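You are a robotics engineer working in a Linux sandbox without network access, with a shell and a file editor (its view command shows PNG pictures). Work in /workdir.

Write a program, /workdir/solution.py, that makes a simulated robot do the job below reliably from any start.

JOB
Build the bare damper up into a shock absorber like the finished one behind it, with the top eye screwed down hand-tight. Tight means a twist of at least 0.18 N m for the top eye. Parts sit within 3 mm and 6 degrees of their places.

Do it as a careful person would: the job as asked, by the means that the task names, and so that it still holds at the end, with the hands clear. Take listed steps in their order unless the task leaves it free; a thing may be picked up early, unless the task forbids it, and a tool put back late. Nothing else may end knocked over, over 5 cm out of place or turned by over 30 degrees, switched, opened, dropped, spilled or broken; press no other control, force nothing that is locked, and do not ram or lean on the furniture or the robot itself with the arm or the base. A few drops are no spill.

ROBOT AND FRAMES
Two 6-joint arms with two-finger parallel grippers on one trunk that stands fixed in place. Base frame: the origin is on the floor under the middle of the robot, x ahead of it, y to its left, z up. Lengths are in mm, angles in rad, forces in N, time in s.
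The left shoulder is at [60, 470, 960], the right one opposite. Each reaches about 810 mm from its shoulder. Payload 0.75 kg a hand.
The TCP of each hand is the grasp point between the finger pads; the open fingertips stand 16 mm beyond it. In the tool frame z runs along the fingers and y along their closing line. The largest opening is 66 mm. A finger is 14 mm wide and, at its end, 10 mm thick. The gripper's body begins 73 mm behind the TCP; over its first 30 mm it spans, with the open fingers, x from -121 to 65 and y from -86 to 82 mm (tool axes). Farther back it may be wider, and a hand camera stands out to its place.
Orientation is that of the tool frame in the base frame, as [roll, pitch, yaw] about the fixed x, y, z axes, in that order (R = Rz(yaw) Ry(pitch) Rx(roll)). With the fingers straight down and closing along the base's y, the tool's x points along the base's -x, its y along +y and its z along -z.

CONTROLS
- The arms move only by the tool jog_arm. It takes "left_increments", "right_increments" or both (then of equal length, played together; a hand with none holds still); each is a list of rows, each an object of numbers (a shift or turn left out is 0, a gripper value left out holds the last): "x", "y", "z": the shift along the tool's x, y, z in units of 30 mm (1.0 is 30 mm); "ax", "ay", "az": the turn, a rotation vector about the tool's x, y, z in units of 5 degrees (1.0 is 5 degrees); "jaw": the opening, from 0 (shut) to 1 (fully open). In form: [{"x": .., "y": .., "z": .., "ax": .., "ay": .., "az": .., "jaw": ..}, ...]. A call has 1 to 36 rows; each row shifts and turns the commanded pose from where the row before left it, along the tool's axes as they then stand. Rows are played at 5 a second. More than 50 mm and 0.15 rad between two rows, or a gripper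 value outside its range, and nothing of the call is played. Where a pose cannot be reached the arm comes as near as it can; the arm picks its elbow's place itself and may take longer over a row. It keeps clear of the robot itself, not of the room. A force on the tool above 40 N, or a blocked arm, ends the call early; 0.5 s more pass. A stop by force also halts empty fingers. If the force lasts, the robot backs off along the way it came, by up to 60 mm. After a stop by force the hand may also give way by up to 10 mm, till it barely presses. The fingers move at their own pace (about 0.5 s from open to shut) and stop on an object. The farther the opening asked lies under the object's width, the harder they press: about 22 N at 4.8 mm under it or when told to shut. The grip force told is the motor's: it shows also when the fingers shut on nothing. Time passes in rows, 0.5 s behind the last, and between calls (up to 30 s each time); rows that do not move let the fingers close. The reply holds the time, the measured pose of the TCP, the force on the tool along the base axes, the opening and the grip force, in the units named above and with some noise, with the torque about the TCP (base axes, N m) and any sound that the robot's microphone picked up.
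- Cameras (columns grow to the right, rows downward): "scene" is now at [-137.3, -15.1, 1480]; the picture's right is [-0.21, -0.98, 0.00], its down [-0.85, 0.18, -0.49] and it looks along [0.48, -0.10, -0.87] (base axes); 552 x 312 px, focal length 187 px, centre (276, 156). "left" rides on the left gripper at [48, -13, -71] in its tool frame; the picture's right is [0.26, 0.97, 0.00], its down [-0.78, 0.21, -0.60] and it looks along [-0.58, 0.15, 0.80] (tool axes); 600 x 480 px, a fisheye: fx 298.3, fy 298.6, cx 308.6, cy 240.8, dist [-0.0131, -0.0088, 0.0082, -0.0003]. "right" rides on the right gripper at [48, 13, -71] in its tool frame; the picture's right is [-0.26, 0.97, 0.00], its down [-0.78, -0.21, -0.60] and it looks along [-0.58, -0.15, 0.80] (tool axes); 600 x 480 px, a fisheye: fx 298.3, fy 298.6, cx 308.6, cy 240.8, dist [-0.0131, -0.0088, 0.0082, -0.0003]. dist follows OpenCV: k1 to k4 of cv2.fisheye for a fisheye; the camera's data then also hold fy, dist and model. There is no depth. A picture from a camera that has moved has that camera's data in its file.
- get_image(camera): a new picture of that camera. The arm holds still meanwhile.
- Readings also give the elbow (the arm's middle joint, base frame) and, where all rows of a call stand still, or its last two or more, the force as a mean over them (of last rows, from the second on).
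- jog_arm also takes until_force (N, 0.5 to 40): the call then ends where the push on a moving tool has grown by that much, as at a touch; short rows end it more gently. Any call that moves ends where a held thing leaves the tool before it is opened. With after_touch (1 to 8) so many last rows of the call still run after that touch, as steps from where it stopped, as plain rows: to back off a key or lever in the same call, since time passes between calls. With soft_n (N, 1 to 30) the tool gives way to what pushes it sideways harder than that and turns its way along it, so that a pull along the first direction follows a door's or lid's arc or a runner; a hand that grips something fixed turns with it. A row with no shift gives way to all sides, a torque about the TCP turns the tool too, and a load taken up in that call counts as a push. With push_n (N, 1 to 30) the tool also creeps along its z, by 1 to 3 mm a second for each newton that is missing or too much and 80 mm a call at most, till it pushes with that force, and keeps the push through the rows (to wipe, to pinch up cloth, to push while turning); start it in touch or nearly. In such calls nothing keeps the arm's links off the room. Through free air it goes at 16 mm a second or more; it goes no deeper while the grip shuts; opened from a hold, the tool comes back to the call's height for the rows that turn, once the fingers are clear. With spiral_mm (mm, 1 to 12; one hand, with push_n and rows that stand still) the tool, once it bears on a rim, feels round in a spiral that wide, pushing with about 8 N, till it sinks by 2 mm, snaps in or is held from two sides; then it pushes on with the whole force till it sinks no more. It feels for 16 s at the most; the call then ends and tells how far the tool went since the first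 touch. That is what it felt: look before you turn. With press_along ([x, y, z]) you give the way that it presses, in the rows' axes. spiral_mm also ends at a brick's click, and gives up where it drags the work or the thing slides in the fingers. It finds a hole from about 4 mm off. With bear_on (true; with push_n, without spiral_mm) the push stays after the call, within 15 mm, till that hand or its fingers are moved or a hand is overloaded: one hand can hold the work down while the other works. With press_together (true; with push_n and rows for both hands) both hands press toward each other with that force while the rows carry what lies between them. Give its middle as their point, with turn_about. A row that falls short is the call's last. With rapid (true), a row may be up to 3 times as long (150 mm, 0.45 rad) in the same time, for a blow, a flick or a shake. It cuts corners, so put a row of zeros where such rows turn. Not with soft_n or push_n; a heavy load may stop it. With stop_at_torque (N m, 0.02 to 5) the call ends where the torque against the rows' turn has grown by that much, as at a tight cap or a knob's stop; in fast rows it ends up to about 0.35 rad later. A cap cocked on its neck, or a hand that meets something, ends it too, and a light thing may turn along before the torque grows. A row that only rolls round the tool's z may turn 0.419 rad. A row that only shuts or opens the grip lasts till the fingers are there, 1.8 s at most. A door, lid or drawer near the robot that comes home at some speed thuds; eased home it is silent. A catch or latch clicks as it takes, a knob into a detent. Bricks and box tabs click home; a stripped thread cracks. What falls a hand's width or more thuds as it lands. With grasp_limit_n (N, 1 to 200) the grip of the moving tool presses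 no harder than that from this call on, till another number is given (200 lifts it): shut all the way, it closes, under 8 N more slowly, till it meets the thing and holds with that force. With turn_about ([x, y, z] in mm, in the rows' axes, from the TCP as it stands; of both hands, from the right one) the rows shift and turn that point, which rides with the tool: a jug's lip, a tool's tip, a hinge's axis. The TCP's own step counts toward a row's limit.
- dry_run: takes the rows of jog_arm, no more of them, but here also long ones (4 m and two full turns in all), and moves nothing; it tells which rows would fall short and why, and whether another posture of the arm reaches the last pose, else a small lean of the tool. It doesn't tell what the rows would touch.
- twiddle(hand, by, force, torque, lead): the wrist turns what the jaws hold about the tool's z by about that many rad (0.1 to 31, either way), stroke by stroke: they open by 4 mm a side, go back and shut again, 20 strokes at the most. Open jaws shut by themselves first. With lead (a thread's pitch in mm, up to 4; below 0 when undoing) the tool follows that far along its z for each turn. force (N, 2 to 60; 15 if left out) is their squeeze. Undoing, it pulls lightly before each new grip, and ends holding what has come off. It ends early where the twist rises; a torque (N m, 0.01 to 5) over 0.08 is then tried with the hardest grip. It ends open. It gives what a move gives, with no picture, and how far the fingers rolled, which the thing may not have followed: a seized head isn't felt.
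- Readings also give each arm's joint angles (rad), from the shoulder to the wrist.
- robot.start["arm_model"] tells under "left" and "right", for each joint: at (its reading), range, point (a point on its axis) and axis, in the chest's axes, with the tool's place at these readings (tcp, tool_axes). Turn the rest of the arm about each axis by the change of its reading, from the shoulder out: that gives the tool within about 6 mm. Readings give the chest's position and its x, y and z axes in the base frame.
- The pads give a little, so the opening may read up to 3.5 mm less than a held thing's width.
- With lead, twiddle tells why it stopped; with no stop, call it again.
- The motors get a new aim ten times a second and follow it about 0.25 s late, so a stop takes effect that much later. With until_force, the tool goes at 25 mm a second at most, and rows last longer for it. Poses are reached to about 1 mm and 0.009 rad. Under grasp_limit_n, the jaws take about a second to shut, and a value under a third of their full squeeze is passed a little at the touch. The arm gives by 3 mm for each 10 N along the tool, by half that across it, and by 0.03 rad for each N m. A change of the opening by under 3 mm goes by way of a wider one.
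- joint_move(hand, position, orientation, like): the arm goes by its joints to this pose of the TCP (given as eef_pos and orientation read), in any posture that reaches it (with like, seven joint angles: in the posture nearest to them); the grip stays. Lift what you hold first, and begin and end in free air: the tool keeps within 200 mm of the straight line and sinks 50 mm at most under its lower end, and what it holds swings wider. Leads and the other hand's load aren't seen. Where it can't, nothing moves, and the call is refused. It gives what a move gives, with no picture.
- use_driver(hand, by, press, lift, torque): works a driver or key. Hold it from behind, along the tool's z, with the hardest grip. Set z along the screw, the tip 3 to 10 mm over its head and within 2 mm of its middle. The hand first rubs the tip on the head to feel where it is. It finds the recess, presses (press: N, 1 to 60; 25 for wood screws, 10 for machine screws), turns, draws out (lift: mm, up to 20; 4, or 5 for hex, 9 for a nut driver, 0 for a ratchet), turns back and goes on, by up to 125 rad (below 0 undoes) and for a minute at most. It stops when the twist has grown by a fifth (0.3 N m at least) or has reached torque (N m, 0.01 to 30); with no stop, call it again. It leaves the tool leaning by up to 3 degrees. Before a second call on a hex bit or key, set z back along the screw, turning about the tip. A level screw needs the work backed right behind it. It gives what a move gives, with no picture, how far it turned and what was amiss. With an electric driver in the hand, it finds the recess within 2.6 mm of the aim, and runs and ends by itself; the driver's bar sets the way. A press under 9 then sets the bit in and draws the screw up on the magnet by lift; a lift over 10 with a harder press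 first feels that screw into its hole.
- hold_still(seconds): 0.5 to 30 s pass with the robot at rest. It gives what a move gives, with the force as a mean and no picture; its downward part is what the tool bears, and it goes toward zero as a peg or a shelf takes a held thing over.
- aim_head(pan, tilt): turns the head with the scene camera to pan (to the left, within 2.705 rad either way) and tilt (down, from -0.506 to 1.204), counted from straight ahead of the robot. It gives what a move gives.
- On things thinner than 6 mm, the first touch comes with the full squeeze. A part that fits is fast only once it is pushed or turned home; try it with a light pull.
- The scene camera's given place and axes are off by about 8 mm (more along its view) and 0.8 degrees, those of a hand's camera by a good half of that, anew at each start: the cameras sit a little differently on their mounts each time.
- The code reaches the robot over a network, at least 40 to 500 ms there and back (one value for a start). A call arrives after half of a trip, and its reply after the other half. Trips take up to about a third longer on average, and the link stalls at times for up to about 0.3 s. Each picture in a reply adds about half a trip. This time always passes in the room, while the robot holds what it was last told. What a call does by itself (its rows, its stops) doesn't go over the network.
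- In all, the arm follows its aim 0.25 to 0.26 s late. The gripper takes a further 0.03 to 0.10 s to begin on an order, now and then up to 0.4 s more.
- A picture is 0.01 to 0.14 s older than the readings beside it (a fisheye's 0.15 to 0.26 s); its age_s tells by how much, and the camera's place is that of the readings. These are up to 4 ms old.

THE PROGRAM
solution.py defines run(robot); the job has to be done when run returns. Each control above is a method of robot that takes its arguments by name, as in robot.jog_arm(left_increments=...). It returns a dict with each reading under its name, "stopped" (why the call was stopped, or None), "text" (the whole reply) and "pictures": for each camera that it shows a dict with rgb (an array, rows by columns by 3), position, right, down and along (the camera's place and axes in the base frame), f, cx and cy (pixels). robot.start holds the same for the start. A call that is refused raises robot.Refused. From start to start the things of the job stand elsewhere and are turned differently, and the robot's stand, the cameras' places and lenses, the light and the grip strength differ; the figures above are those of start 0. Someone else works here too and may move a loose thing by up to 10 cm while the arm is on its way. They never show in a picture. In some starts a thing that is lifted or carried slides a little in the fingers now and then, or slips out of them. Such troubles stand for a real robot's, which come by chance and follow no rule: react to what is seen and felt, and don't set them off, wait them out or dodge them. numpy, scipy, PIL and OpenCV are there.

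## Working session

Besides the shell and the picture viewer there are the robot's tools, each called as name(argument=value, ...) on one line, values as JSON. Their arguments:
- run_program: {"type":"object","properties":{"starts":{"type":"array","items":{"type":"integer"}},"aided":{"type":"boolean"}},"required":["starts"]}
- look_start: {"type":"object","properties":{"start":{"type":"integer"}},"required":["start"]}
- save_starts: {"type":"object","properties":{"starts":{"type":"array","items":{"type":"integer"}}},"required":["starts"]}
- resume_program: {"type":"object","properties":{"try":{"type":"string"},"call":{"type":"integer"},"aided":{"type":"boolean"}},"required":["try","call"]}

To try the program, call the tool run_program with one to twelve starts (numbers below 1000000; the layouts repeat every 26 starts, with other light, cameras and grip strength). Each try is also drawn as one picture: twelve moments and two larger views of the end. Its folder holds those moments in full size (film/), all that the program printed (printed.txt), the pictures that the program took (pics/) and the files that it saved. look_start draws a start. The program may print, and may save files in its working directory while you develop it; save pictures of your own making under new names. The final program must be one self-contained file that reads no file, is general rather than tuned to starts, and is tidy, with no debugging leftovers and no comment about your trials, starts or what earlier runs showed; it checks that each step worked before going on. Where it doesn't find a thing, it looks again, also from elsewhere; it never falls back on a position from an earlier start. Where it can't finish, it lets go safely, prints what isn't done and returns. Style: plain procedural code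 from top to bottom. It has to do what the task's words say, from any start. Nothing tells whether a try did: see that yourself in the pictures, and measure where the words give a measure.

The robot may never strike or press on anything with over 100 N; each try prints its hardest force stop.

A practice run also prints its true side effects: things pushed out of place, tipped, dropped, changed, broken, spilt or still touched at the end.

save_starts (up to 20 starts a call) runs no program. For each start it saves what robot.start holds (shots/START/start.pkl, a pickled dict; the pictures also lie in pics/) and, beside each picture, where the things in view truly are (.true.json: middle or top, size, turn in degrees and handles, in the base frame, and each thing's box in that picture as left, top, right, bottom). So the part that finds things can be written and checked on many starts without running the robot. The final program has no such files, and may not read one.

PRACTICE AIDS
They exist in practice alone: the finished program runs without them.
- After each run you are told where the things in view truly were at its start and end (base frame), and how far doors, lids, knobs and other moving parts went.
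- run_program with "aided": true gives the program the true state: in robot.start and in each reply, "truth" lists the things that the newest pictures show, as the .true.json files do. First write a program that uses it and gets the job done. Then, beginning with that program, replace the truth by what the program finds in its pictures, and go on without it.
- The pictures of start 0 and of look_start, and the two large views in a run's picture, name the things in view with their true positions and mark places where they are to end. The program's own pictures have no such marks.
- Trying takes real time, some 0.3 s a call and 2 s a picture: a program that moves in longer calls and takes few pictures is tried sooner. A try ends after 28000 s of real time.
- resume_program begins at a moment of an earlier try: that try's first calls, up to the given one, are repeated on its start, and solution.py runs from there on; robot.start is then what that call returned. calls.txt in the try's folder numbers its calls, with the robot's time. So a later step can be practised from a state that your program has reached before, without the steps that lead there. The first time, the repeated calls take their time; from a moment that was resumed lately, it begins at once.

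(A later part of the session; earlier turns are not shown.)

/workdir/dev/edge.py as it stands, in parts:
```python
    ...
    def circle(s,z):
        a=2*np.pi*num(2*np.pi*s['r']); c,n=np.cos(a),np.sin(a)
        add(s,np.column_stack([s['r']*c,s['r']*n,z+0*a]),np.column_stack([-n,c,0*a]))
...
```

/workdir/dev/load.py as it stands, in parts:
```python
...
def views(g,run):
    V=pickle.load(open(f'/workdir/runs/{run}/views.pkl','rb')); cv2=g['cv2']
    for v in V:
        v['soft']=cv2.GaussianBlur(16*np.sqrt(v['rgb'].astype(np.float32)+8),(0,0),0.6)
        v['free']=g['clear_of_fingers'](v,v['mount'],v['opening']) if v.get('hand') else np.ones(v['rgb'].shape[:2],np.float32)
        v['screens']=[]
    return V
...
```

```bash
cd /workdir; for s in 5 12; do echo "##### $s"; grep -v -E "picture|route|candidate|damper|came down|head:" runs/060_start$s/log.txt | sed -n '/=== laid/,$p' | cut -c1-200 | tail -90; done
```

```text
##### 5
117.2 === laid spring
122.7   truth [('spring', [314.0, -90.0, 755.0], 85.0, 90)]
122.7 === stand up spring 1010.41 right 1010.81 right 1.32
122.7 === shift aside spring 1010.61 left
122.7 === shift aside cap 1021.49 left
122.7 === shift aside cap 1033.08 left
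##### 12
125.9 === stand up spring 1011.56 right 1012.48 left 1.61
125.9 === shift aside spring 1010.68 right
125.9 === shift aside collar 7.69 right
125.9   truth [('spring', [467.0, -84.0, 755.0], 70.0, 90)]
143.2   truth [('spring', [467.0, -84.0, 755.0], 70.0, 90)]
143.2   truth [('spring', [467.0, -84.0, 755.0], 70.0, 90)]
143.2 close look collar [-0.75 -0.01  3.14  0.    0.    5.84] 0.65
143.2 close look spring [ 0.2  -0.65  4.13  0.    0.   -0.54] 0.59
146.9   truth [('spring', [467.0, -84.0, 755.0], 70.0, 90)]
146.9 close look collar [-0.35  0.6   0.15  0.    0.    0.87] 0.56
153.3 gripped collar 49.70 26.00
174.5 put down collar [0.11 0.84 2.38] 0.78
175.7 === stand up spring 1011.56 right 1012.48 left 1.63
175.7 === shift aside spring 1012.81 right
175.7 === shift aside collar 2.12 left
175.7   truth [('spring', [467.0, -84.0, 755.0], 70.0, 90)]
201.1   truth [('spring', [467.0, -84.0, 755.0], 70.0, 90)]
201.1   truth [('spring', [467.0, -84.0, 755.0], 70.0, 90)]
201.1 close look spring [ 1.28 -0.51  2.97  0.    0.   -0.07] 0.66
201.1 close look collar [-1.88  2.74  1.53  0.    0.   -2.4 ] 0.73
205.9   truth [('spring', [467.0, -84.0, 755.0], 70.0, 90)]
205.9 close look collar [ 1.17 -4.2   0.82  0.    0.    0.01] 0.01
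213.3   truth [('spring', [467.0, -84.0, 755.0], 70.0, 90)]
213.3 === stand up spring 1011.56 right 1012.56 left 1.60
213.3 === shift aside spring 1012.81 right
213.3 === shift aside collar 2.48 left
213.3   truth [('spring', [467.0, -84.0, 755.0], 70.0, 90)]
223.5   truth [('spring', [467.0, -84.0, 755.0], 70.0, 90)]
223.5   truth [('spring', [467.0, -84.0, 755.0], 70.0, 90)]
223.5 close look collar [-1.39 -0.05  1.76  0.    0.    0.2 ] 0.74
227.7   truth [('spring', [467.0, -84.0, 755.0], 70.0, 90)]
227.7 close look collar [ 1.32  0.98  0.35  0.    0.   -1.37] 0.63
233.3 gripped collar 49.90 25.70
243.8 put down collar [ 0.07 -1.48  2.34] 1.55
245.0 === stand up spring 1011.56 right 1016.97 left 5.48
245.0 === shift aside spring 1010.68 right
245.0 === shift aside collar 2.38 left
245.0   truth [('spring', [467.0, -84.0, 755.0], 70.0, 90)]
253.7   truth [('spring', [467.0, -84.0, 755.0], 70.0, 90)]
253.7   truth [('spring', [467.0, -84.0, 755.0], 70.0, 90)]
253.7 close look collar [-0.91 -1.31  1.96  0.    0.    0.27] 0.72
258.4   truth [('spring', [467.0, -84.0, 755.0], 70.0, 90)]
258.4 close look collar [ 0.17 -0.31  0.88  0.    0.   -3.69] 0.63
263.8 gripped collar 49.80 25.80
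279.7 put down collar [ 1.72 -2.23  3.09] 0.80
280.9 === stand up spring 1011.56 right 1012.56 left 1.63
280.9 === shift aside spring 1012.81 right
280.9 === shift aside collar 2.09 left
280.9   truth [('spring', [467.0, -84.0, 755.0], 70.0, 90)]
290.0   truth [('spring', [467.0, -84.0, 755.0], 70.0, 90)]
290.0   truth [('spring', [467.0, -84.0, 755.0], 70.0, 90)]
290.0 close look collar [-2.2  -0.54  1.6  -0.    0.   -5.73] 0.73
294.3   truth [('spring', [467.0, -84.0, 755.0], 70.0, 90)]
294.3 close look collar [ 1.09 -0.52  0.29  0.    0.   -7.83] 0.63
300.2 gripped collar 49.70 25.90
315.1 put down collar [ 3.   -2.07  7.93] 2.08
316.3 === stand up spring 1011.56 right 1016.97 left 5.48
316.3 === shift aside spring 1010.68 right
316.3 === shift aside collar 2.09 left
316.3   truth [('spring', [467.0, -84.0, 755.0], 70.0, 90)]
327.5   truth [('spring', [467.0, -84.0, 755.0], 70.0, 90)]
327.5   truth [('spring', [467.0, -84.0, 755.0], 70.0, 90)]
327.5 close look collar [-1.38 -3.68  1.82  0.    0.   -2.78] 0.74
332.1   truth [('spring', [467.0, -84.0, 755.0], 70.0, 90)]
332.1 close look collar [0.06 0.53 1.39 0.   0.   1.71] 0.61
337.3 gripped collar 49.80 26.00
350.2 put down collar [ 3.81 -3.16  7.83] 0.78
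352.3 === stand up spring 1011.56 right 1012.56 left 1.63
352.3 === shift aside spring 1012.81 right
352.3 === shift aside collar 2.14 left
352.3   truth [('spring', [467.0, -84.0, 755.0], 70.0, 90)]
360.4   truth [('spring', [467.0, -84.0, 755.0], 70.0, 90)]
360.4   truth [('spring', [467.0, -84.0, 755.0], 70.0, 90)]
360.4 close look spring [1.1  0.91 2.83 0.   0.   0.09] 0.66
360.4 close look collar [ 2.78 -5.63  2.   -0.    0.    3.75] 0.73
365.2   truth [('spring', [467.0, -84.0, 755.0], 70.0, 90)]
365.2 close look collar [ 0.18  0.73 -0.48  0.    0.    4.9 ] 0.63
370.7 gripped collar 49.50 26.20
381.8 put down collar [ 1.99 -0.55  1.7 ] 1.43
382.8 === stand up spring 1011.56 right 1016.97 left 5.48
382.8 === shift aside spring 1010.68 right
382.8 === shift aside collar 2.09 left
382.8   truth [('spring', [467.0, -84.0, 755.0], 70.0, 90)]
393.5   truth [('spring', [467.0, -84.0, 755.0], 70.0, 90)]
393.5   truth [('spring', [467.0, -84.0, 755.0], 70.0, 90)]
393.5 close look collar [-0.89 -1.77  1.52 -0.   -0.    3.91] 0.72
398.0   truth [('spring', [467.0, -84.0, 755.0], 70.0, 90)]
398.0 close look collar [ 0.77 -1.84  2.02  0.    0.    1.72] 0.60
403.9 gripped collar 50.30 25.70
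417.9 put down collar [ 2.16 -1.13  3.18] 0.87
```

```bash
cd /workdir; grep -E "truth|put down|in hand|gripped|candidate|picture" runs/060_start2/log.txt | awk '$1>205 && $1<295' | cut -c1-170; cat dev/vw.py dev/vz.py dev/mont.py
```

```text
207.0   truth [('eye', [351.0, 165.0, 754.0], -53.0, 0)]
207.0 picture 19 left
213.0 gripped top eye 30.10 27.70
225.2   truth [('eye', [335.0, 193.0, 741.0], 124.0, 91)]
225.2 picture 20 left
225.2   candidate top eye 1.00 [343.54 192.76 729.53] 129.20 0.80 0.71
225.2   candidate top eye 0.00 [350.04 187.18 729.87] 148.82 0.77 0.83
225.2   truth [('eye', [335.0, 193.0, 741.0], 124.0, 91)]
234.7   truth [('eye', [335.0, 193.0, 741.0], 124.0, 91)]
234.7   truth [('eye', [335.0, 193.0, 741.0], 124.0, 91)]
234.7 picture 21 left
238.2   truth [('eye', [335.0, 193.0, 741.0], 124.0, 91)]
238.2 picture 22 left
244.3 gripped top eye 29.40 28.00
254.2   truth [('eye', [349.0, 171.0, 795.0], -69.0, 52)]
254.2 picture 23 left
254.2 in hand top eye [-0.36 -0.52 -3.68 -0.65  0.46  0.41] [32.86 -0.23 31.05] 0.52 29.40
258.9 put down top eye [ 0.98  0.27 -3.59] 0.69
260.1   truth [('eye', [353.0, 167.0, 744.0], -69.0, 79)]
274.8   truth [('eye', [353.0, 167.0, 744.0], -69.0, 79)]
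274.8   truth [('eye', [353.0, 167.0, 744.0], -69.0, 79)]
274.8 picture 24 left
274.8   candidate top eye 1.00 [366.95 145.96 729.88] 109.13 1.06 0.52
274.8   candidate top eye 0.00 [362.33 152.27 727.24] 110.87 0.75 0.31
274.8   candidate top eye 0.00 [367.67 132.8  731.18] 111.01 0.51 0.18
280.3   truth [('eye', [353.0, 167.0, 744.0], -69.0, 79)]
280.3 picture 25 left
280.3   candidate top eye 1.00 [365.62 144.39 728.86] 110.23 1.08 0.49
280.3   candidate top eye 0.00 [361.14 152.36 729.13] 108.06 0.77 0.32
280.3   candidate top eye 0.00 [367.97 133.08 730.28] 115.87 0.51 0.13
280.3   candidate top eye 1.00 [389.32 193.23 729.96] 95.77 0.46 0.02
290.0   truth [('eye', [353.0, 167.0, 744.0], -69.0, 79)]
290.0 picture 26 left
290.0   candidate top eye 1.00 [358.48 154.33 728.39] 116.24 1.01 0.61
290.0   candidate top eye 0.00 [365.19 149.73 729.62] 111.58 0.75 0.46
290.0   candidate top eye 1.00 [287.87 288.98 729.7 ] -178.83 0.74 0.41
290.0   candidate top eye 1.00 [267.5  147.38 729.71] -13.11 0.73 0.57
290.0   candidate top eye 0.00 [264.67 130.86 730.16] -179.39 0.72 0.55
290.0   candidate top eye 1.00 [400.01 285.85 729.74] 0.52 0.65 0.37
290.0   candidate top eye 1.00 [438.32 285.12 730.43] 0.47 0.65 0.45
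290.0   candidate top eye 1.00 [364.37 286.9  729.54] 179.75 0.65 0.37
290.0   truth [('eye', [353.0, 167.0, 744.0], -69.0, 79)]
import pickle,sys,cv2,numpy as np
sys.path.insert(0,'/workdir/dev'); from mont import mont
V=pickle.load(open(f'/workdir/runs/{sys.argv[1]}/views.pkl','rb')); ims=[]
for n in map(int,sys.argv[2].split(',')):
    v=V[n]; im=cv2.resize(v['rgb'],None,fx=2,fy=2,interpolation=cv2.INTER_CUBIC)
    if len(sys.argv)<4 or sys.argv[3]!='0':
      for P in v['marks']:
        for u in P: cv2.circle(im,(int((u[0]*2+.5)*16),int((u[1]*2+.5)*16)),12,(0,255,0),-1,cv2.LINE_AA,4)
    if v.get('hand'): im=im[::-1,::-1].copy()
    im=cv2.resize(im,(800,640),interpolation=cv2.INTER_AREA); cv2.putText(im,str(n),(10,30),0,1,(255,255,0),2); ims.append(im)
mont(ims,2 if len(ims)<5 else 3)
# vz.py run:n,run:n ... [size] : crops about the in-hand area, raw and with overlay
import pickle,sys,cv2,numpy as np
ims=[]; cache={}
S=int(sys.argv[2]) if len(sys.argv)>2 else 200
for item in sys.argv[1].split(','):
    run,n=item.split(':'); V=cache.setdefault(run,None) or pickle.load(open(f'/workdir/runs/{run}/views.pkl','rb')); cache[run]=V
    v=V[int(n)]; c=v['marks'][0].mean(0) if v['marks'] else np.array([300,240]); x0=int(np.clip(c[0]-S/2,0,600-S)); y0=int(np.clip(c[1]-S/2,0,480-S)); k=400/S
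    im=cv2.resize(v['rgb'][y0:y0+S,x0:x0+S],(400,400),interpolation=cv2.INTER_CUBIC); o=im.copy()
    for P in v['marks'][:1]:
        for u in P: cv2.circle(o,(int(((u[0]-x0+.5)*k-.5)*16),int(((u[1]-y0+.5)*k-.5)*16)),14,(0,255,0),-1,cv2.LINE_AA,4)
    im=im[::-1,::-1].copy(); cv2.putText(im,item,(5,20),0,.6,(255,255,0),2); ims.append(np.vstack([im,o[::-1,::-1]]))
cv2.imwrite('/tmp/m.png',np.hstack(ims)[...,::-1])
import sys,pickle,numpy as np,cv2
def mont(ims,cols,out='/tmp/m.png',scale=1.0,labels=None):
    ims=[cv2.resize(i,None,fx=scale,fy=scale,interpolation=cv2.INTER_AREA if scale<1 else cv2.INTER_CUBIC) if scale!=1 else i.copy() for i in ims]
    h=max(i.shape[0] for i in ims); w=max(i.shape[1] for i in ims)
    rows=(len(ims)+cols-1)//cols
    W=np.zeros((rows*h,cols*w,3),np.uint8)
    for k,i in enumerate(ims):
        i=np.ascontiguousarray(i)
        if labels: cv2.putText(i,str(labels[k]),(4,16),cv2.FONT_HERSHEY_SIMPLEX,0.5,(0,255,0),1,cv2.LINE_AA)
        W[(k//cols)*h:(k//cols)*h+i.shape[0],(k%cols)*w:(k%cols)*w+i.shape[1]]=i
    cv2.imwrite(out,W[...,::-1])
if __name__=='__main__':
    L=pickle.load(open(sys.argv[1]+'/log.pkl','rb'))['log']
    idx=eval(sys.argv[2]); cols=int(sys.argv[3]); sc=float(sys.argv[4]) if len(sys.argv)>4 else 1
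    mont([L[i]['pic']['rgb'] for i in idx],cols,sys.argv[5] if len(sys.argv)>5 else '/tmp/m.png',sc,[f"{i} {L[i]['cam']} {L[i]['tag']}" for i in idx])
```

```bash
cd /workdir; grep -v -E "picture|route|damper|came down|head:" runs/060_start22/log.txt | sed -n '/=== laid/,$p' | cut -c1-170 | awk '$1>230' | grep -v "close look" | head -120
```

```text
230.8   truth [('spring', [466.0, -102.0, 787.0], -28.0, 0)]
230.8   candidate top eye 1.00 [506.55  37.35 729.16] 95.77 1.00 0.58
230.8   candidate top eye 0.00 [518.8   52.16 730.66] -136.82 0.88 0.47
230.8   candidate top eye 0.00 [289.65 -23.91 730.48] 133.03 0.73 0.49
230.8   candidate top eye 1.00 [299.33 -29.64 729.87] 64.71 0.72 0.55
230.8   candidate top eye 1.00 [399.92  36.4  730.12] 67.97 0.70 0.13
230.8   candidate top eye 1.00 [455.37  86.57 730.03] 92.07 0.64 0.18
230.8   candidate top eye 1.00 [347.31  85.55 730.29] 3.46 0.57 0.19
230.8   candidate top eye 1.00 [516.3   86.32 730.43] 116.43 0.56 0.32
230.8 === plan spring 0.10 right 0.00 39.40
236.4   truth [('spring', [466.0, -102.0, 787.0], -28.0, 0)]
239.8   truth [('spring', [466.0, -102.0, 787.0], -28.0, 0)]
245.8 gripped spring 48.30 33.30
248.4   truth [('spring', [467.0, -101.0, 827.0], -23.0, 0)]
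248.4 in hand spring [ 0.48 -0.77  0.74  0.03 -0.19  1.65] [ 3.45 -0.6  95.33] 0.53 48.30
253.4 put down spring [-0.32  0.98  0.03] 0.13
254.6 === plan top eye 4.39 left 40.00 5.77
254.6   truth [('eye', [498.0, 34.0, 754.0], 100.0, 0)]
271.0   truth [('eye', [498.0, 34.0, 754.0], 100.0, 0)]
271.0   truth [('eye', [498.0, 34.0, 754.0], 100.0, 0)]
275.1   truth [('eye', [498.0, 34.0, 754.0], 100.0, 0)]
280.7 gripped top eye 29.80 33.30
297.3 === laid top eye
302.5   truth [('eye', [425.0, 4.0, 741.0], -57.0, 91)]
302.5   candidate top eye 1.00 [420.23  12.28 730.21] 106.02 0.98 0.48
302.5   candidate top eye 0.00 [423.78   1.26 729.91] 32.87 0.90 0.80
302.5   candidate top eye 0.00 [335.21 107.59 730.17] -9.59 0.81 0.23
302.5 === stand up top eye 4.09 right 0.90 left 1.60
302.5   truth [('eye', [425.0, 4.0, 741.0], -57.0, 91)]
323.4   truth [('eye', [425.0, 4.0, 741.0], -57.0, 91)]
323.4   truth [('eye', [425.0, 4.0, 741.0], -57.0, 91)]
333.0   truth [('eye', [425.0, 4.0, 741.0], -57.0, 91)]
333.0   candidate bump stop 1.00 [444.02 -42.69 729.96] -0.36 1.00 0.84
333.0   candidate bump stop 0.00 [442.83 -39.76 729.96] -16.39 1.00 0.56
333.0 === stand up top eye 1012.65 right 7.48 left 1.87
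333.0   truth [('eye', [425.0, 4.0, 741.0], -57.0, 91)]
350.3   truth [('eye', [425.0, 4.0, 741.0], -57.0, 91)]
350.3   truth [('eye', [425.0, 4.0, 741.0], -57.0, 91)]
354.3   truth [('eye', [425.0, 4.0, 741.0], -57.0, 91)]
373.7   truth [('eye', [425.0, 4.0, 741.0], -57.0, 91)]
373.7   candidate collar 1.00 [284.91 -16.33 728.3 ] -0.25 1.18 0.71
373.7   candidate collar -1.00 [283.62 -19.61 727.82] 1.05 0.92 0.67
377.6   truth [('eye', [425.0, 4.0, 741.0], -57.0, 91)]
377.6   candidate bump stop 1.00 [445.67 -45.07 729.73] -0.69 1.00 0.81
377.6   candidate bump stop 0.00 [447.56 -46.41 729.65] -92.80 1.00 0.55
380.1   truth [('eye', [425.0, 4.0, 741.0], -57.0, 91)]
380.1   candidate spring 0.00 [493.13 -73.61 731.25] 52.86 1.87 0.17
380.1   candidate spring 0.00 [490.28 -77.4  731.21] 52.89 1.87 0.17
380.1   candidate spring 0.00 [487.04 -81.77 730.42] 53.40 1.87 0.18
380.1   candidate spring 0.00 [490.84 -84.55 728.73] 40.97 1.87 0.15
380.1   candidate spring 0.00 [503.44 -58.95 730.81] 52.99 1.59 0.18
380.1   candidate spring 0.00 [483.25 -55.89 730.09] -54.12 1.59 0.11
380.1   candidate spring 0.00 [503.4  -49.15 730.67] 64.77 1.59 0.13
380.1   candidate spring 0.00 [501.78 -52.86 730.59] 63.68 1.59 0.15
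380.1   candidate spring 1.00 [473.17 -99.66 730.53] -73.90 1.36 0.68
389.5   truth [('eye', [425.0, 4.0, 741.0], -57.0, 91)]
389.5   candidate cap -1.00 [ 328.05 -319.37  731.84] -0.28 1.58 0.45
389.5   candidate cap 1.00 [ 326.38 -320.35  730.16] -0.11 1.32 0.83
389.5   candidate cap 0.00 [ 328.9  -321.3   729.52] 10.92 1.32 0.36
400.3   truth [('eye', [425.0, 4.0, 741.0], -57.0, 91)]
400.3   candidate top eye 1.00 [417.08   9.9  729.51] 125.05 0.99 0.54
400.3   candidate top eye 0.00 [423.84   1.21 729.74] 33.03 0.92 0.79
400.3 === stand up top eye 1011.69 right 8.20 left 1.73
400.3   truth [('eye', [425.0, 4.0, 741.0], -57.0, 91)]
410.6   truth [('eye', [425.0, 4.0, 741.0], -57.0, 91)]
410.6   truth [('eye', [425.0, 4.0, 741.0], -57.0, 91)]
414.8   truth [('eye', [425.0, 4.0, 741.0], -57.0, 91)]
420.9 gripped top eye 29.90 32.50
426.2   truth [('eye', [506.0, 34.0, 787.0], -79.0, 91)]
426.2 in hand top eye [-0.77 -0.32  0.69 -1.21  0.59 -0.46] [ 26.67 -18.49  18.24] 0.64 29.90
431.4 put down top eye [ 0.17 -0.69 -0.75] 0.92
432.7 === stand up top eye 3.46 left 1.46 left 1.79
432.7   truth [('eye', [507.0, 36.0, 741.0], -80.0, 91)]
442.3   truth [('eye', [507.0, 36.0, 741.0], -80.0, 91)]
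442.3   truth [('eye', [507.0, 36.0, 741.0], -80.0, 91)]
446.4   truth [('eye', [507.0, 36.0, 741.0], -80.0, 91)]
451.9 gripped top eye 29.80 33.40
462.8   truth [('eye', [500.0, 35.0, 796.0], 84.0, 1)]
462.8 in hand top eye [ 0.23 -0.65  1.   -0.01 -0.27  0.41] [29.1   0.13 28.24] 0.68 29.80
467.9 put down top eye [1.67 0.16 0.32] 1.05
469.1 === plan top eye 3.58 left 40.00 -6.00
469.1   truth [('eye', [500.0, 34.0, 754.0], 84.0, 0)]
474.2   truth [('eye', [500.0, 34.0, 754.0], 84.0, 0)]
474.2   truth [('eye', [500.0, 34.0, 754.0], 84.0, 0)]
478.6   truth [('eye', [500.0, 34.0, 754.0], 84.0, 0)]
478.6   candidate top eye 1.00 [522.2   32.55 730.93] 75.87 0.98 0.18
478.6   candidate top eye 0.00 [545.32  36.02 732.79] 152.32 0.79 0.15
478.6   candidate top eye 0.00 [513.08  37.49 727.28] 21.07 0.79 0.25
478.6   candidate top eye 1.00 [500.39  40.54 728.15] 115.38 0.63 0.23
478.6   candidate top eye 1.00 [507.28  90.37 731.07] 90.64 0.49 0.08
486.0 gripped top eye 30.00 33.40
491.1   truth [('eye', [499.0, 30.0, 798.0], 71.0, 1)]
491.1 in hand top eye [ 0.11 -1.98  0.77 -1.13 -0.1  -0.44] [19.93  0.12 28.04] 0.57 29.90
496.1 put down top eye [1.39 0.65 0.24] 0.71
497.4 === plan spring 0.48 right 0.00 46.10
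514.8   truth [('spring', [465.0, -101.0, 787.0], -23.0, 0)]
518.0   truth [('spring', [465.0, -101.0, 787.0], -23.0, 0)]
524.4 gripped spring 48.30 33.50
540.9 === laid spring
553.4   truth [('spring', [432.0, -38.0, 755.0], 123.0, 90)]
553.4   candidate spring 0.00 [431.9  -41.63 728.65] 33.12 1.58 0.56
553.4   candidate spring 0.00 [441.8  -34.35 729.58] 32.93 1.58 0.67
553.4   candidate spring 0.00 [438.76 -36.66 729.21] 33.12 1.58 0.70
553.4   candidate spring 0.00 [435.66 -39.58 728.74] 32.74 1.58 0.60
565.6   truth [('spring', [432.0, -38.0, 755.0], 123.0, 90)]
577.6   truth [('spring', [432.0, -38.0, 755.0], 123.0, 90)]
591.2   truth [('spring', [432.0, -38.0, 755.0], 123.0, 90)]
606.8   truth [('spring', [432.0, -38.0, 755.0], 123.0, 90)]
621.5   truth [('spring', [432.0, -38.0, 755.0], 123.0, 90)]
637.5   truth [('spring', [432.0, -38.0, 755.0], 123.0, 90)]
```

```bash
cd /workdir; python3 dev/vz.py 060_start2:22,060_start2:23,060_start2:24,060_start2:25 200
```

```text
(no output)
```

View /tmp/m.png

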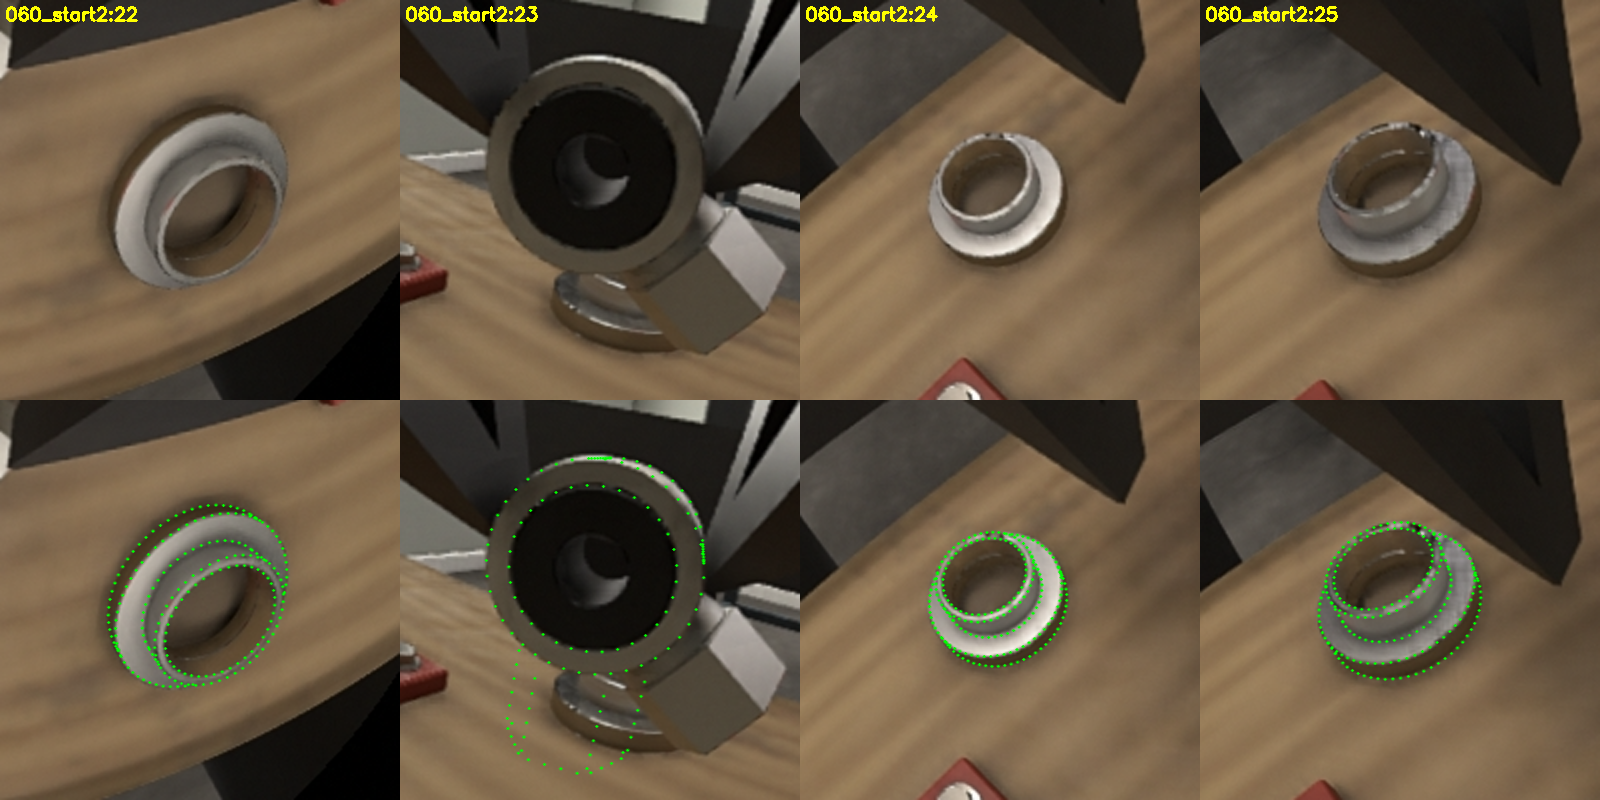

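```bash
cd /workdir; cat > dev/vc.py <<'E'
# vc.py run:n:mark,... [size] : crops about a mark (index into the view's overlays), raw and with overlay
import pickle,sys,cv2,numpy as np
ims=[]; cache={}
S=int(sys.argv[2]) if len(sys.argv)>2 else 200
for item in sys.argv[1].split(','):
    run,n,m=item.split(':'); V=cache.get(run) or pickle.load(open(f'/workdir/runs/{run}/views.pkl','rb')); cache[run]=V
    v=V[int(n)]; print(item,len(v['marks'])); P=v['marks'][int(m)]; c=P.mean(0); x0=int(np.clip(c[0]-S/2,0,600-S)); y0=int(np.clip(c[1]-S/2,0,480-S)); k=400/S
    im=cv2.resize(v['rgb'][y0:y0+S,x0:x0+S],(400,400),interpolation=cv2.INTER_CUBIC); o=im.copy()
    for u in P: cv2.circle(o,(int(((u[0]-x0+.5)*k-.5)*16),int(((u[1]-y0+.5)*k-.5)*16)),14,(0,255,0),-1,cv2.LINE_AA,4)
    im=im[::-1,::-1].copy(); cv2.putText(im,item,(5,20),0,.6,(255,255,0),2); ims.append(np.vstack([im,o[::-1,::-1]]))
cv2.imwrite('/tmp/m.png',np.hstack(ims)[...,::-1])
E
python3 dev/vc.py 060_start2:20:-1,060_start2:21:-1,060_start2:22:-1,060_start2:24:2,060_start2:25:2 140; sed -n 140,420p src/b_see.py
```

```text
060_start2:20:-1 3
060_start2:21:-1 2
060_start2:22:-1 2
060_start2:24:2 6
060_start2:25:2 7
        scale = angle * np.polyval([*view["dist"][::-1], 1], np.minimum(angle, 1.4) ** 2) / across
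    else:
        scale = 1 / np.maximum(points[..., 2], 1e-3)
    focal = [view["f"], view.get("fy", view["f"])]
    return points[..., :2] * scale[..., None] * focal + [view["cx"], view["cy"]]


def sample(image, pixels):
    flat = np.clip(pixels, -9, 9999).astype(np.float32).reshape(len(pixels), -1, 2)
    values = cv2.remap(image, flat[..., 0], flat[..., 1], cv2.INTER_LINEAR)
    return values.reshape(pixels.shape[:-1] + image.shape[2:])


def ramp(values, low, high):
    return np.clip((values - low) / (high - low), 0, 1)


def table_tone(view, tones):
    """The table's usual tone. The wall may be of a like colour, so only the work area counts, and its warmer part."""
    middle = WORK_MIDDLE if now.damper is None else now.damper[:3, 3]
    spots = middle + box_points((-130, 260), (-260, 200), (0, 0))
    pixels = project(view, carry(inverse(view["pose"]), spots))
    seen = sample(tones, pixels)[sample(view["free"], pixels) > 0.98]
    warm, green, light = seen.T
    wooden = (warm + green > 0.2) & (np.abs(warm - green + 0.1) < 0.17) & (light > 4.2)
    if wooden.sum() < 40:
        return np.median(tones[view["free"] > 0], axis=0)
    return np.median(seen[wooden & (warm + green > np.quantile((warm + green)[wooden], 0.7) - 0.15)], axis=0)


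def cues(view):
    """Maps of how red, yellow, dark, grey or wooden each pixel is, judged against the table around it."""
    if "cues" not in view:
        logs = np.log(cv2.GaussianBlur(view["rgb"].astype(np.float32), (0, 0), 0.6) + 10)
        tones = np.dstack([logs[..., 0] - logs[..., 1], logs[..., 1] - logs[..., 2], logs.mean(2)])
        tones -= table_tone(view, tones)
        table = view["free"] * (np.abs(tones) < [0.1, 0.12, 0.7]).all(2)
        sums = cv2.GaussianBlur((np.dstack([tones, np.ones_like(table)]) * table[..., None])[::4, ::4], (0, 0), 6)
        sums = cv2.resize(sums, table.shape[::-1])
        warm, green, light = (tones - sums[..., :3] / (sums[..., 3:] + 0.02)).transpose(2, 0, 1)
        maps = {"red": ramp(warm - green, 0.15, 0.4) * ramp(warm, -0.02, 0.1),
                "yellow": ramp(green - warm, 0.2, 0.45) * ramp(light, -0.9, -0.6),
                "dark": ramp(-light, 0.35, 0.8) * ramp(warm, 0.35, 0.1),
                "grey": ramp(-warm - green, 0.12, 0.32),
                "wood": ramp(np.hypot(warm, green), 0.2, 0.07) * ramp(np.abs(light), 0.5, 0.2)}
        view["cues"] = {name: (values * view["free"]).astype(np.float32) for name, values in maps.items()}
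    return view["cues"]


def search(views, probes, centre, span, count):
    """The places on the table within span of centre where the probes fit best, as (pose, score)."""
    step, border = 3, 24
    ticks = step * np.arange(-span // step - border, span // step + border + 1)
    grid = np.stack(np.meshgrid(centre[0] + ticks, centre[1] + ticks, [TABLE], indexing="ij"), -1)[:, :, 0]
    pixels = {height: [project(view, carry(inverse(view["pose"]), grid + height * Z)) for view in views]
              for height in {probe[3] for probe in probes}}
    offsets = step * np.hypot(*np.mgrid[-border:border + 1, -border:border + 1])
    scores = 0
    for cue, weight, radius, height in probes:
        band = ramp(np.abs(offsets - radius), step, 0)
        hits = sum(sample(cues(view)[cue], at) for view, at in zip(views, pixels[height]))
        seen = sum(sample(view["free"], at) for view, at in zip(views, pixels[height]))
        hits, seen = (cv2.filter2D(layer, -1, band / band.sum()) for layer in (hits, seen))
        scores = scores + weight * hits / np.maximum(seen, 0.6)
    scores[(np.linalg.norm(grid[..., :2] - centre[:2], axis=2) > span) | (grid[..., 0] < DECK_EDGE + 15)] = -9
    found = []
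    while len(found) < count and scores.max() > -9:
        best = grid[np.unravel_index(scores.argmax(), scores.shape)]
        found.append((pose(best), scores.max()))
        scores[np.linalg.norm(grid - best, axis=2) < 30] = -9
    return found


def edges_across(view, pixels, normals, red, reach):
    """Where along each normal the picture has edges, and how clear they are. On red wire only red ones count."""
    steps = np.arange(-reach - 1.5, reach + 1.51, 0.5)
    spots = pixels[:, None] + steps[:, None] * normals[:, None]
    along = (normals[:, ::-1] * [1, -1])[:, None]
    colours = sum(sample(view["soft"], spots + side * along) for side in (-1, 0, 1)) / 3
    changes = colours[:, 2:] - colours[:, :-2]
    slopes = np.where(red[:, None], np.maximum(changes @ [-0.7, 0.7, 0], 0), np.linalg.norm(changes, axis=2))
    before, here, after = slopes[:, :-2], slopes[:, 1:-1], slopes[:, 2:]
    peak = (here >= before) & (here > after)
    offsets = steps[2:-2] + 0.25 * (before - after) / np.minimum(before - 2 * here + after, -1e-6)
    return np.where(peak, offsets, 0), np.where(peak, here ** 2 / (here ** 2 + 64), 0) ** 2


def edge_terms(view, shape, frame, spread, width):
    """For the visible edge points of a shape: their pixel shift per unknown, and the edges near them."""
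    to_camera = inverse(view["pose"]) @ frame
    eye = inverse(to_camera)[:3, 3]
    points, along, red = outline(shape, eye)
    pixels = project(view, carry(to_camera, points))
    along = project(view, carry(to_camera, points + 0.1 * along)) - pixels
    length = np.linalg.norm(along, axis=1)
    keep = (length > 0.3 * np.median(length)) & (sample(view["free"], pixels) > 0.98)
    keep &= ~hidden(shape, points, eye) & ~hidden(view["screens"], carry(frame, points), view["pose"][:3, 3])
    if keep.sum() < 12:
        return None
    points, pixels, normals = points[keep], pixels[keep], unit(along[keep, ::-1] * [-1, 1])
    shifts = [((project(view, carry(to_camera @ nudge(1e-3 * twist), points)) - pixels) * normals).sum(1)
              for twist in spread.T]
    return (1e3 * np.array(shifts).T, *edges_across(view, pixels, normals, red[keep], np.ceil(2.5 * width)))


def fit(views, shape, frame, spread, widths=(6, 4, 2.5, 1.5, 1, 0.8)):
    """Move a shape from frame till its edges lie on those in the views.

    The columns of spread are the twists by which it may be off. Gives its pose, the share of its edge
    points that found an edge, and the information that the edges hold on the columns.
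    """
    unknowns = np.zeros(spread.shape[1])
    for width in widths:
        terms = [edge_terms(view, shape, frame @ nudge(spread @ unknowns), spread, width) for view in views]
        if not any(terms):
            return frame, 0.0, None
        shifts, offsets, clarity = (np.vstack(column) for column in zip(*filter(None, terms)))
        change = np.zeros_like(unknowns)
        for _ in range(6):
            pull = clarity * np.exp(-0.5 * ((offsets - (shifts @ change)[:, None]) / width) ** 2)
            matched = pull.sum(1) / (pull.sum(1) + 0.15)
            weighted = shifts.T * matched / max(width, 1.5) ** 2
            wanted = (pull * offsets).sum(1) / (pull.sum(1) + 1e-9)
            change = np.linalg.solve(weighted @ shifts + np.eye(len(change)), weighted @ wanted - unknowns)
        unknowns = unknowns + change
    return frame @ nudge(spread @ unknowns), matched.sum() / max(len(matched), 40), weighted @ shifts


def best_fit(views, shape, frames, spread, widths=(6, 4, 2.5, 1.5, 1, 0.8)):
    """Fit from several first guesses and finish the most promising ones."""
    rough = sorted((fit(views, shape, frame, spread, widths[:-2]) for frame in frames), key=lambda found: -found[1])
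    return max((fit(views, shape, found[0], spread, widths[-3:]) for found in rough[:3]), key=lambda found: found[1])


# ---------------------------------------------------------------- the hand cameras

# Corners of a finger in the tool frame, y counted outward from its inner face.
FINGER_CORNERS = np.array([[8.3, 0.39, 15.53], [-1.45, -0.03, 14.15], [-25.25, 6.64, -51.25], [17.9, 24.51, -35.48]])
FINGER_HULLS = (np.vstack([FINGER_CORNERS, [[-25, 24, -51], [21, 5, -40]]]),
                np.array([[22, 3, -38], [28, 3, -48], [28, 26, -48], [21, 26, -36], [-26, 5, -55], [-26, 26, -55],
                          [26, 3, -68], [26, 28, -68], [-23, 5, -74], [-23, 28, -74]]))


def drawn_mount(hand):
    """The camera's pose on the tool as the robot tells it."""
    along = unit(np.array([-0.5768, -0.1528 * SIDE[hand], 0.8025]))
    right = unit(np.cross(along, Z))
    return pose((48, 13 * SIDE[hand], -71), np.column_stack([right, np.cross(along, right), along]))


def on_fingers(points, opening):
    return [(points + opening / 2 * Y) * [1, side, 1] for side in (-1, 1)]


def clear_of_fingers(view, mount, opening):
    """1 where the picture shows the room, 0 on the fingers and outside the lens."""
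    free = np.zeros(view["rgb"].shape[:2], np.uint8)
    cv2.circle(free, (int(view["cx"]), int(view["cy"])), 305, 1, -1)
    for hull in FINGER_HULLS:
        for corners in on_fingers(hull, opening):
            points = np.linspace(corners[:, None], corners[None], 7).reshape(-1, 3)
            pixels = project(view, carry(inverse(mount), points))
            cv2.fillConvexPoly(free, cv2.convexHull(pixels.astype(np.int32)), 0)
    return cv2.erode(free, np.ones((7, 7)), borderValue=0).astype(np.float32)


def take_picture(camera):
    view = dict(now.robot.get_image(camera=camera)["pictures"][camera], screens=[])
    view["soft"] = cv2.GaussianBlur(16 * np.sqrt(view["rgb"].astype(np.float32) + 8), (0, 0), 0.6)
    view["free"] = np.ones(view["rgb"].shape[:2], np.float32)
    view["pose"] = pose(view["position"], np.column_stack([view["right"], view["down"], view["along"]]))
    return view


def measure_mount(hand, view):
    """Find from the edges of the open fingers how the camera sits on the tool."""
    edges = []
    for tip, heel, back, knuckle in on_fingers(FINGER_CORNERS, 66):
        for start, end, first, last in ((tip, heel, .15, .85), (heel, back, .03, .9), (tip, knuckle, .05, .75)):
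            edges += line(start + first * (end - start), start + last * (end - start))
    view = dict(view, pose=drawn_mount(hand))
    about_camera = pose(view["pose"][:3, 3])
    shifts = ((0, 0, 0), (4, 0, -4), (-4, 0, 4), (0, 5, 0), (0, -5, 0), (4, 0, 4), (-4, 0, -4))
    guesses = [about_camera @ pose(shift) for shift in shifts]
    found, score, _ = best_fit([view], placed(inverse(about_camera), edges), guesses,
                               np.diag([4, 4, 4, 0.004, 0.004, 0.004]), (10, 6, 4, 2.5, 1.5, 1, 0.8))
    note("mount", hand, score, (about_camera @ inverse(found) @ view["pose"])[:3, 3])  # DBG
    if score > now.mount_score[hand]:
        now.mount[hand], now.mount_score[hand] = about_camera @ inverse(found) @ view["pose"], score


def look(hand):
    """A picture from the hand's camera, with the camera's true pose as far as it is known."""
    view = take_picture(hand)
    if now.mount_score[hand] < 0.8 and opening(hand) > 64:
        measure_mount(hand, view)
    view.update(hand=hand, joints=read_joints(hand), free=clear_of_fingers(view, now.mount[hand], opening(hand)))
    view["pose"] = tool_pose(hand) @ now.mount[hand]
    keep_view(view)  # DBG
    return view


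# ---------------------------------------------------------------- measuring the arms against the damper

def misfit(hand, sighting, errors):
    """The twist between the damper and where a sighting puts it, if the arm has these errors."""
    seen = tool_pose(hand, sighting["joints"], errors) @ sighting["damper"]
    return twist_of(inverse(now.damper) @ seen)


def misfit_slopes(hand, sighting):
    errors = now.errors[hand]
    here = misfit(hand, sighting, errors)
    return np.array([misfit(hand, sighting, errors + 1e-4 * step) - here for step in np.diag(ARM_DOUBT)]).T / 1e-4


def play_in(slopes):
    """The covariance that play and reading steps of the joints add to a single sighting."""
    joints = slopes[:, :6] * 0.0012 / ARM_DOUBT[:6]
    return joints @ joints.T + np.diag([0.3, 0.3, 0.3, 0.0015, 0.0015, 0.0015]) ** 2


def calibrate(hand):
    """Solve for the arm's errors from all its sightings; the newest counts most."""
    for _ in range(3):
        information, pull = np.eye(len(ARM_DOUBT)), -now.errors[hand] / ARM_DOUBT
        for sighting in now.sightings[hand]:
            slopes = misfit_slopes(hand, sighting)
            age = 1 if sighting is now.sightings[hand][-1] else 3
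            weighted = slopes.T @ np.linalg.inv(sighting["doubt"] + age * play_in(slopes))
            information += weighted @ slopes
            pull -= weighted @ misfit(hand, sighting, now.errors[hand])
        now.errors[hand] = now.errors[hand] + ARM_DOUBT * np.linalg.solve(information, pull)
    now.doubt[hand] = np.linalg.inv(information)


def first_guesses(view, headings):
    """Poses of the damper to start from while the arm may be degrees off."""
    eye = view["pose"][:3, 3]
    spot = search([view], PROBES["damper"], now.damper[:3, 3], 120, 1)[0][0][:3, 3]
    swing = turn(np.cross(unit(now.damper[:3, 3] - eye), unit(spot - eye)))
    middle = pose(eye + unit(spot - eye) * np.linalg.norm(now.damper[:3, 3] - eye), swing @ now.damper[:3, :3])
    return [middle @ pose(axes=turn(heading * Z)) for heading in headings]


def sight_damper(view):
    """Fit the damper in a hand's picture and let that improve the arm's calibration. True if it was seen."""
    hand = view["hand"]
    sighting = {"joints": view["joints"], "damper": inverse(tool_pose(hand, view["joints"])) @ now.damper}
    slopes = misfit_slopes(hand, sighting)
    spread = np.linalg.cholesky(slopes @ now.doubt[hand] @ slopes.T + 9 * play_in(slopes))
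    shape = DAMPER + [piece for name, frame in now.fitted.items() for piece in placed(frame, SHAPES[name])]
    first_of_all = not any(now.sightings.values())
    if now.sightings[hand]:
        guesses = [now.damper]
    else:
        guesses = first_guesses(view, np.arange(-1.4, 1.6, 0.26) if first_of_all else (-0.12, 0, 0.12))
    if len(now.sightings[hand]) < 3:
        found, score, information = best_fit([view], shape, guesses, spread, (10, 8, 6, 4, 3, 2, 1.5, 1, 0.8))
    else:
        found, score, information = fit([view], shape, now.damper, spread, (4, 2.5, 1.5, 1, 0.8))
    note("damper", hand, score, twist_of(inverse(now.damper) @ found) * DEG)  # DBG
    overlay(view, shape, found)  # DBG
    if score < (0.55 if len(now.sightings[hand]) < 3 else 0.4):
        return False
    if first_of_all:
        now.damper = pose(now.damper[:3, 3], turn(bearing(found[:, 0]) * Z))
    sighting["damper"] = now.mount[hand] @ inverse(view["pose"]) @ found
    sighting["doubt"] = spread @ np.linalg.inv(information + 0.05 * np.eye(6)) @ spread.T
    now.sightings[hand].append(sighting)
    calibrate(hand)
    view["pose"] = now.damper @ inverse(found) @ view["pose"]
    return True
```

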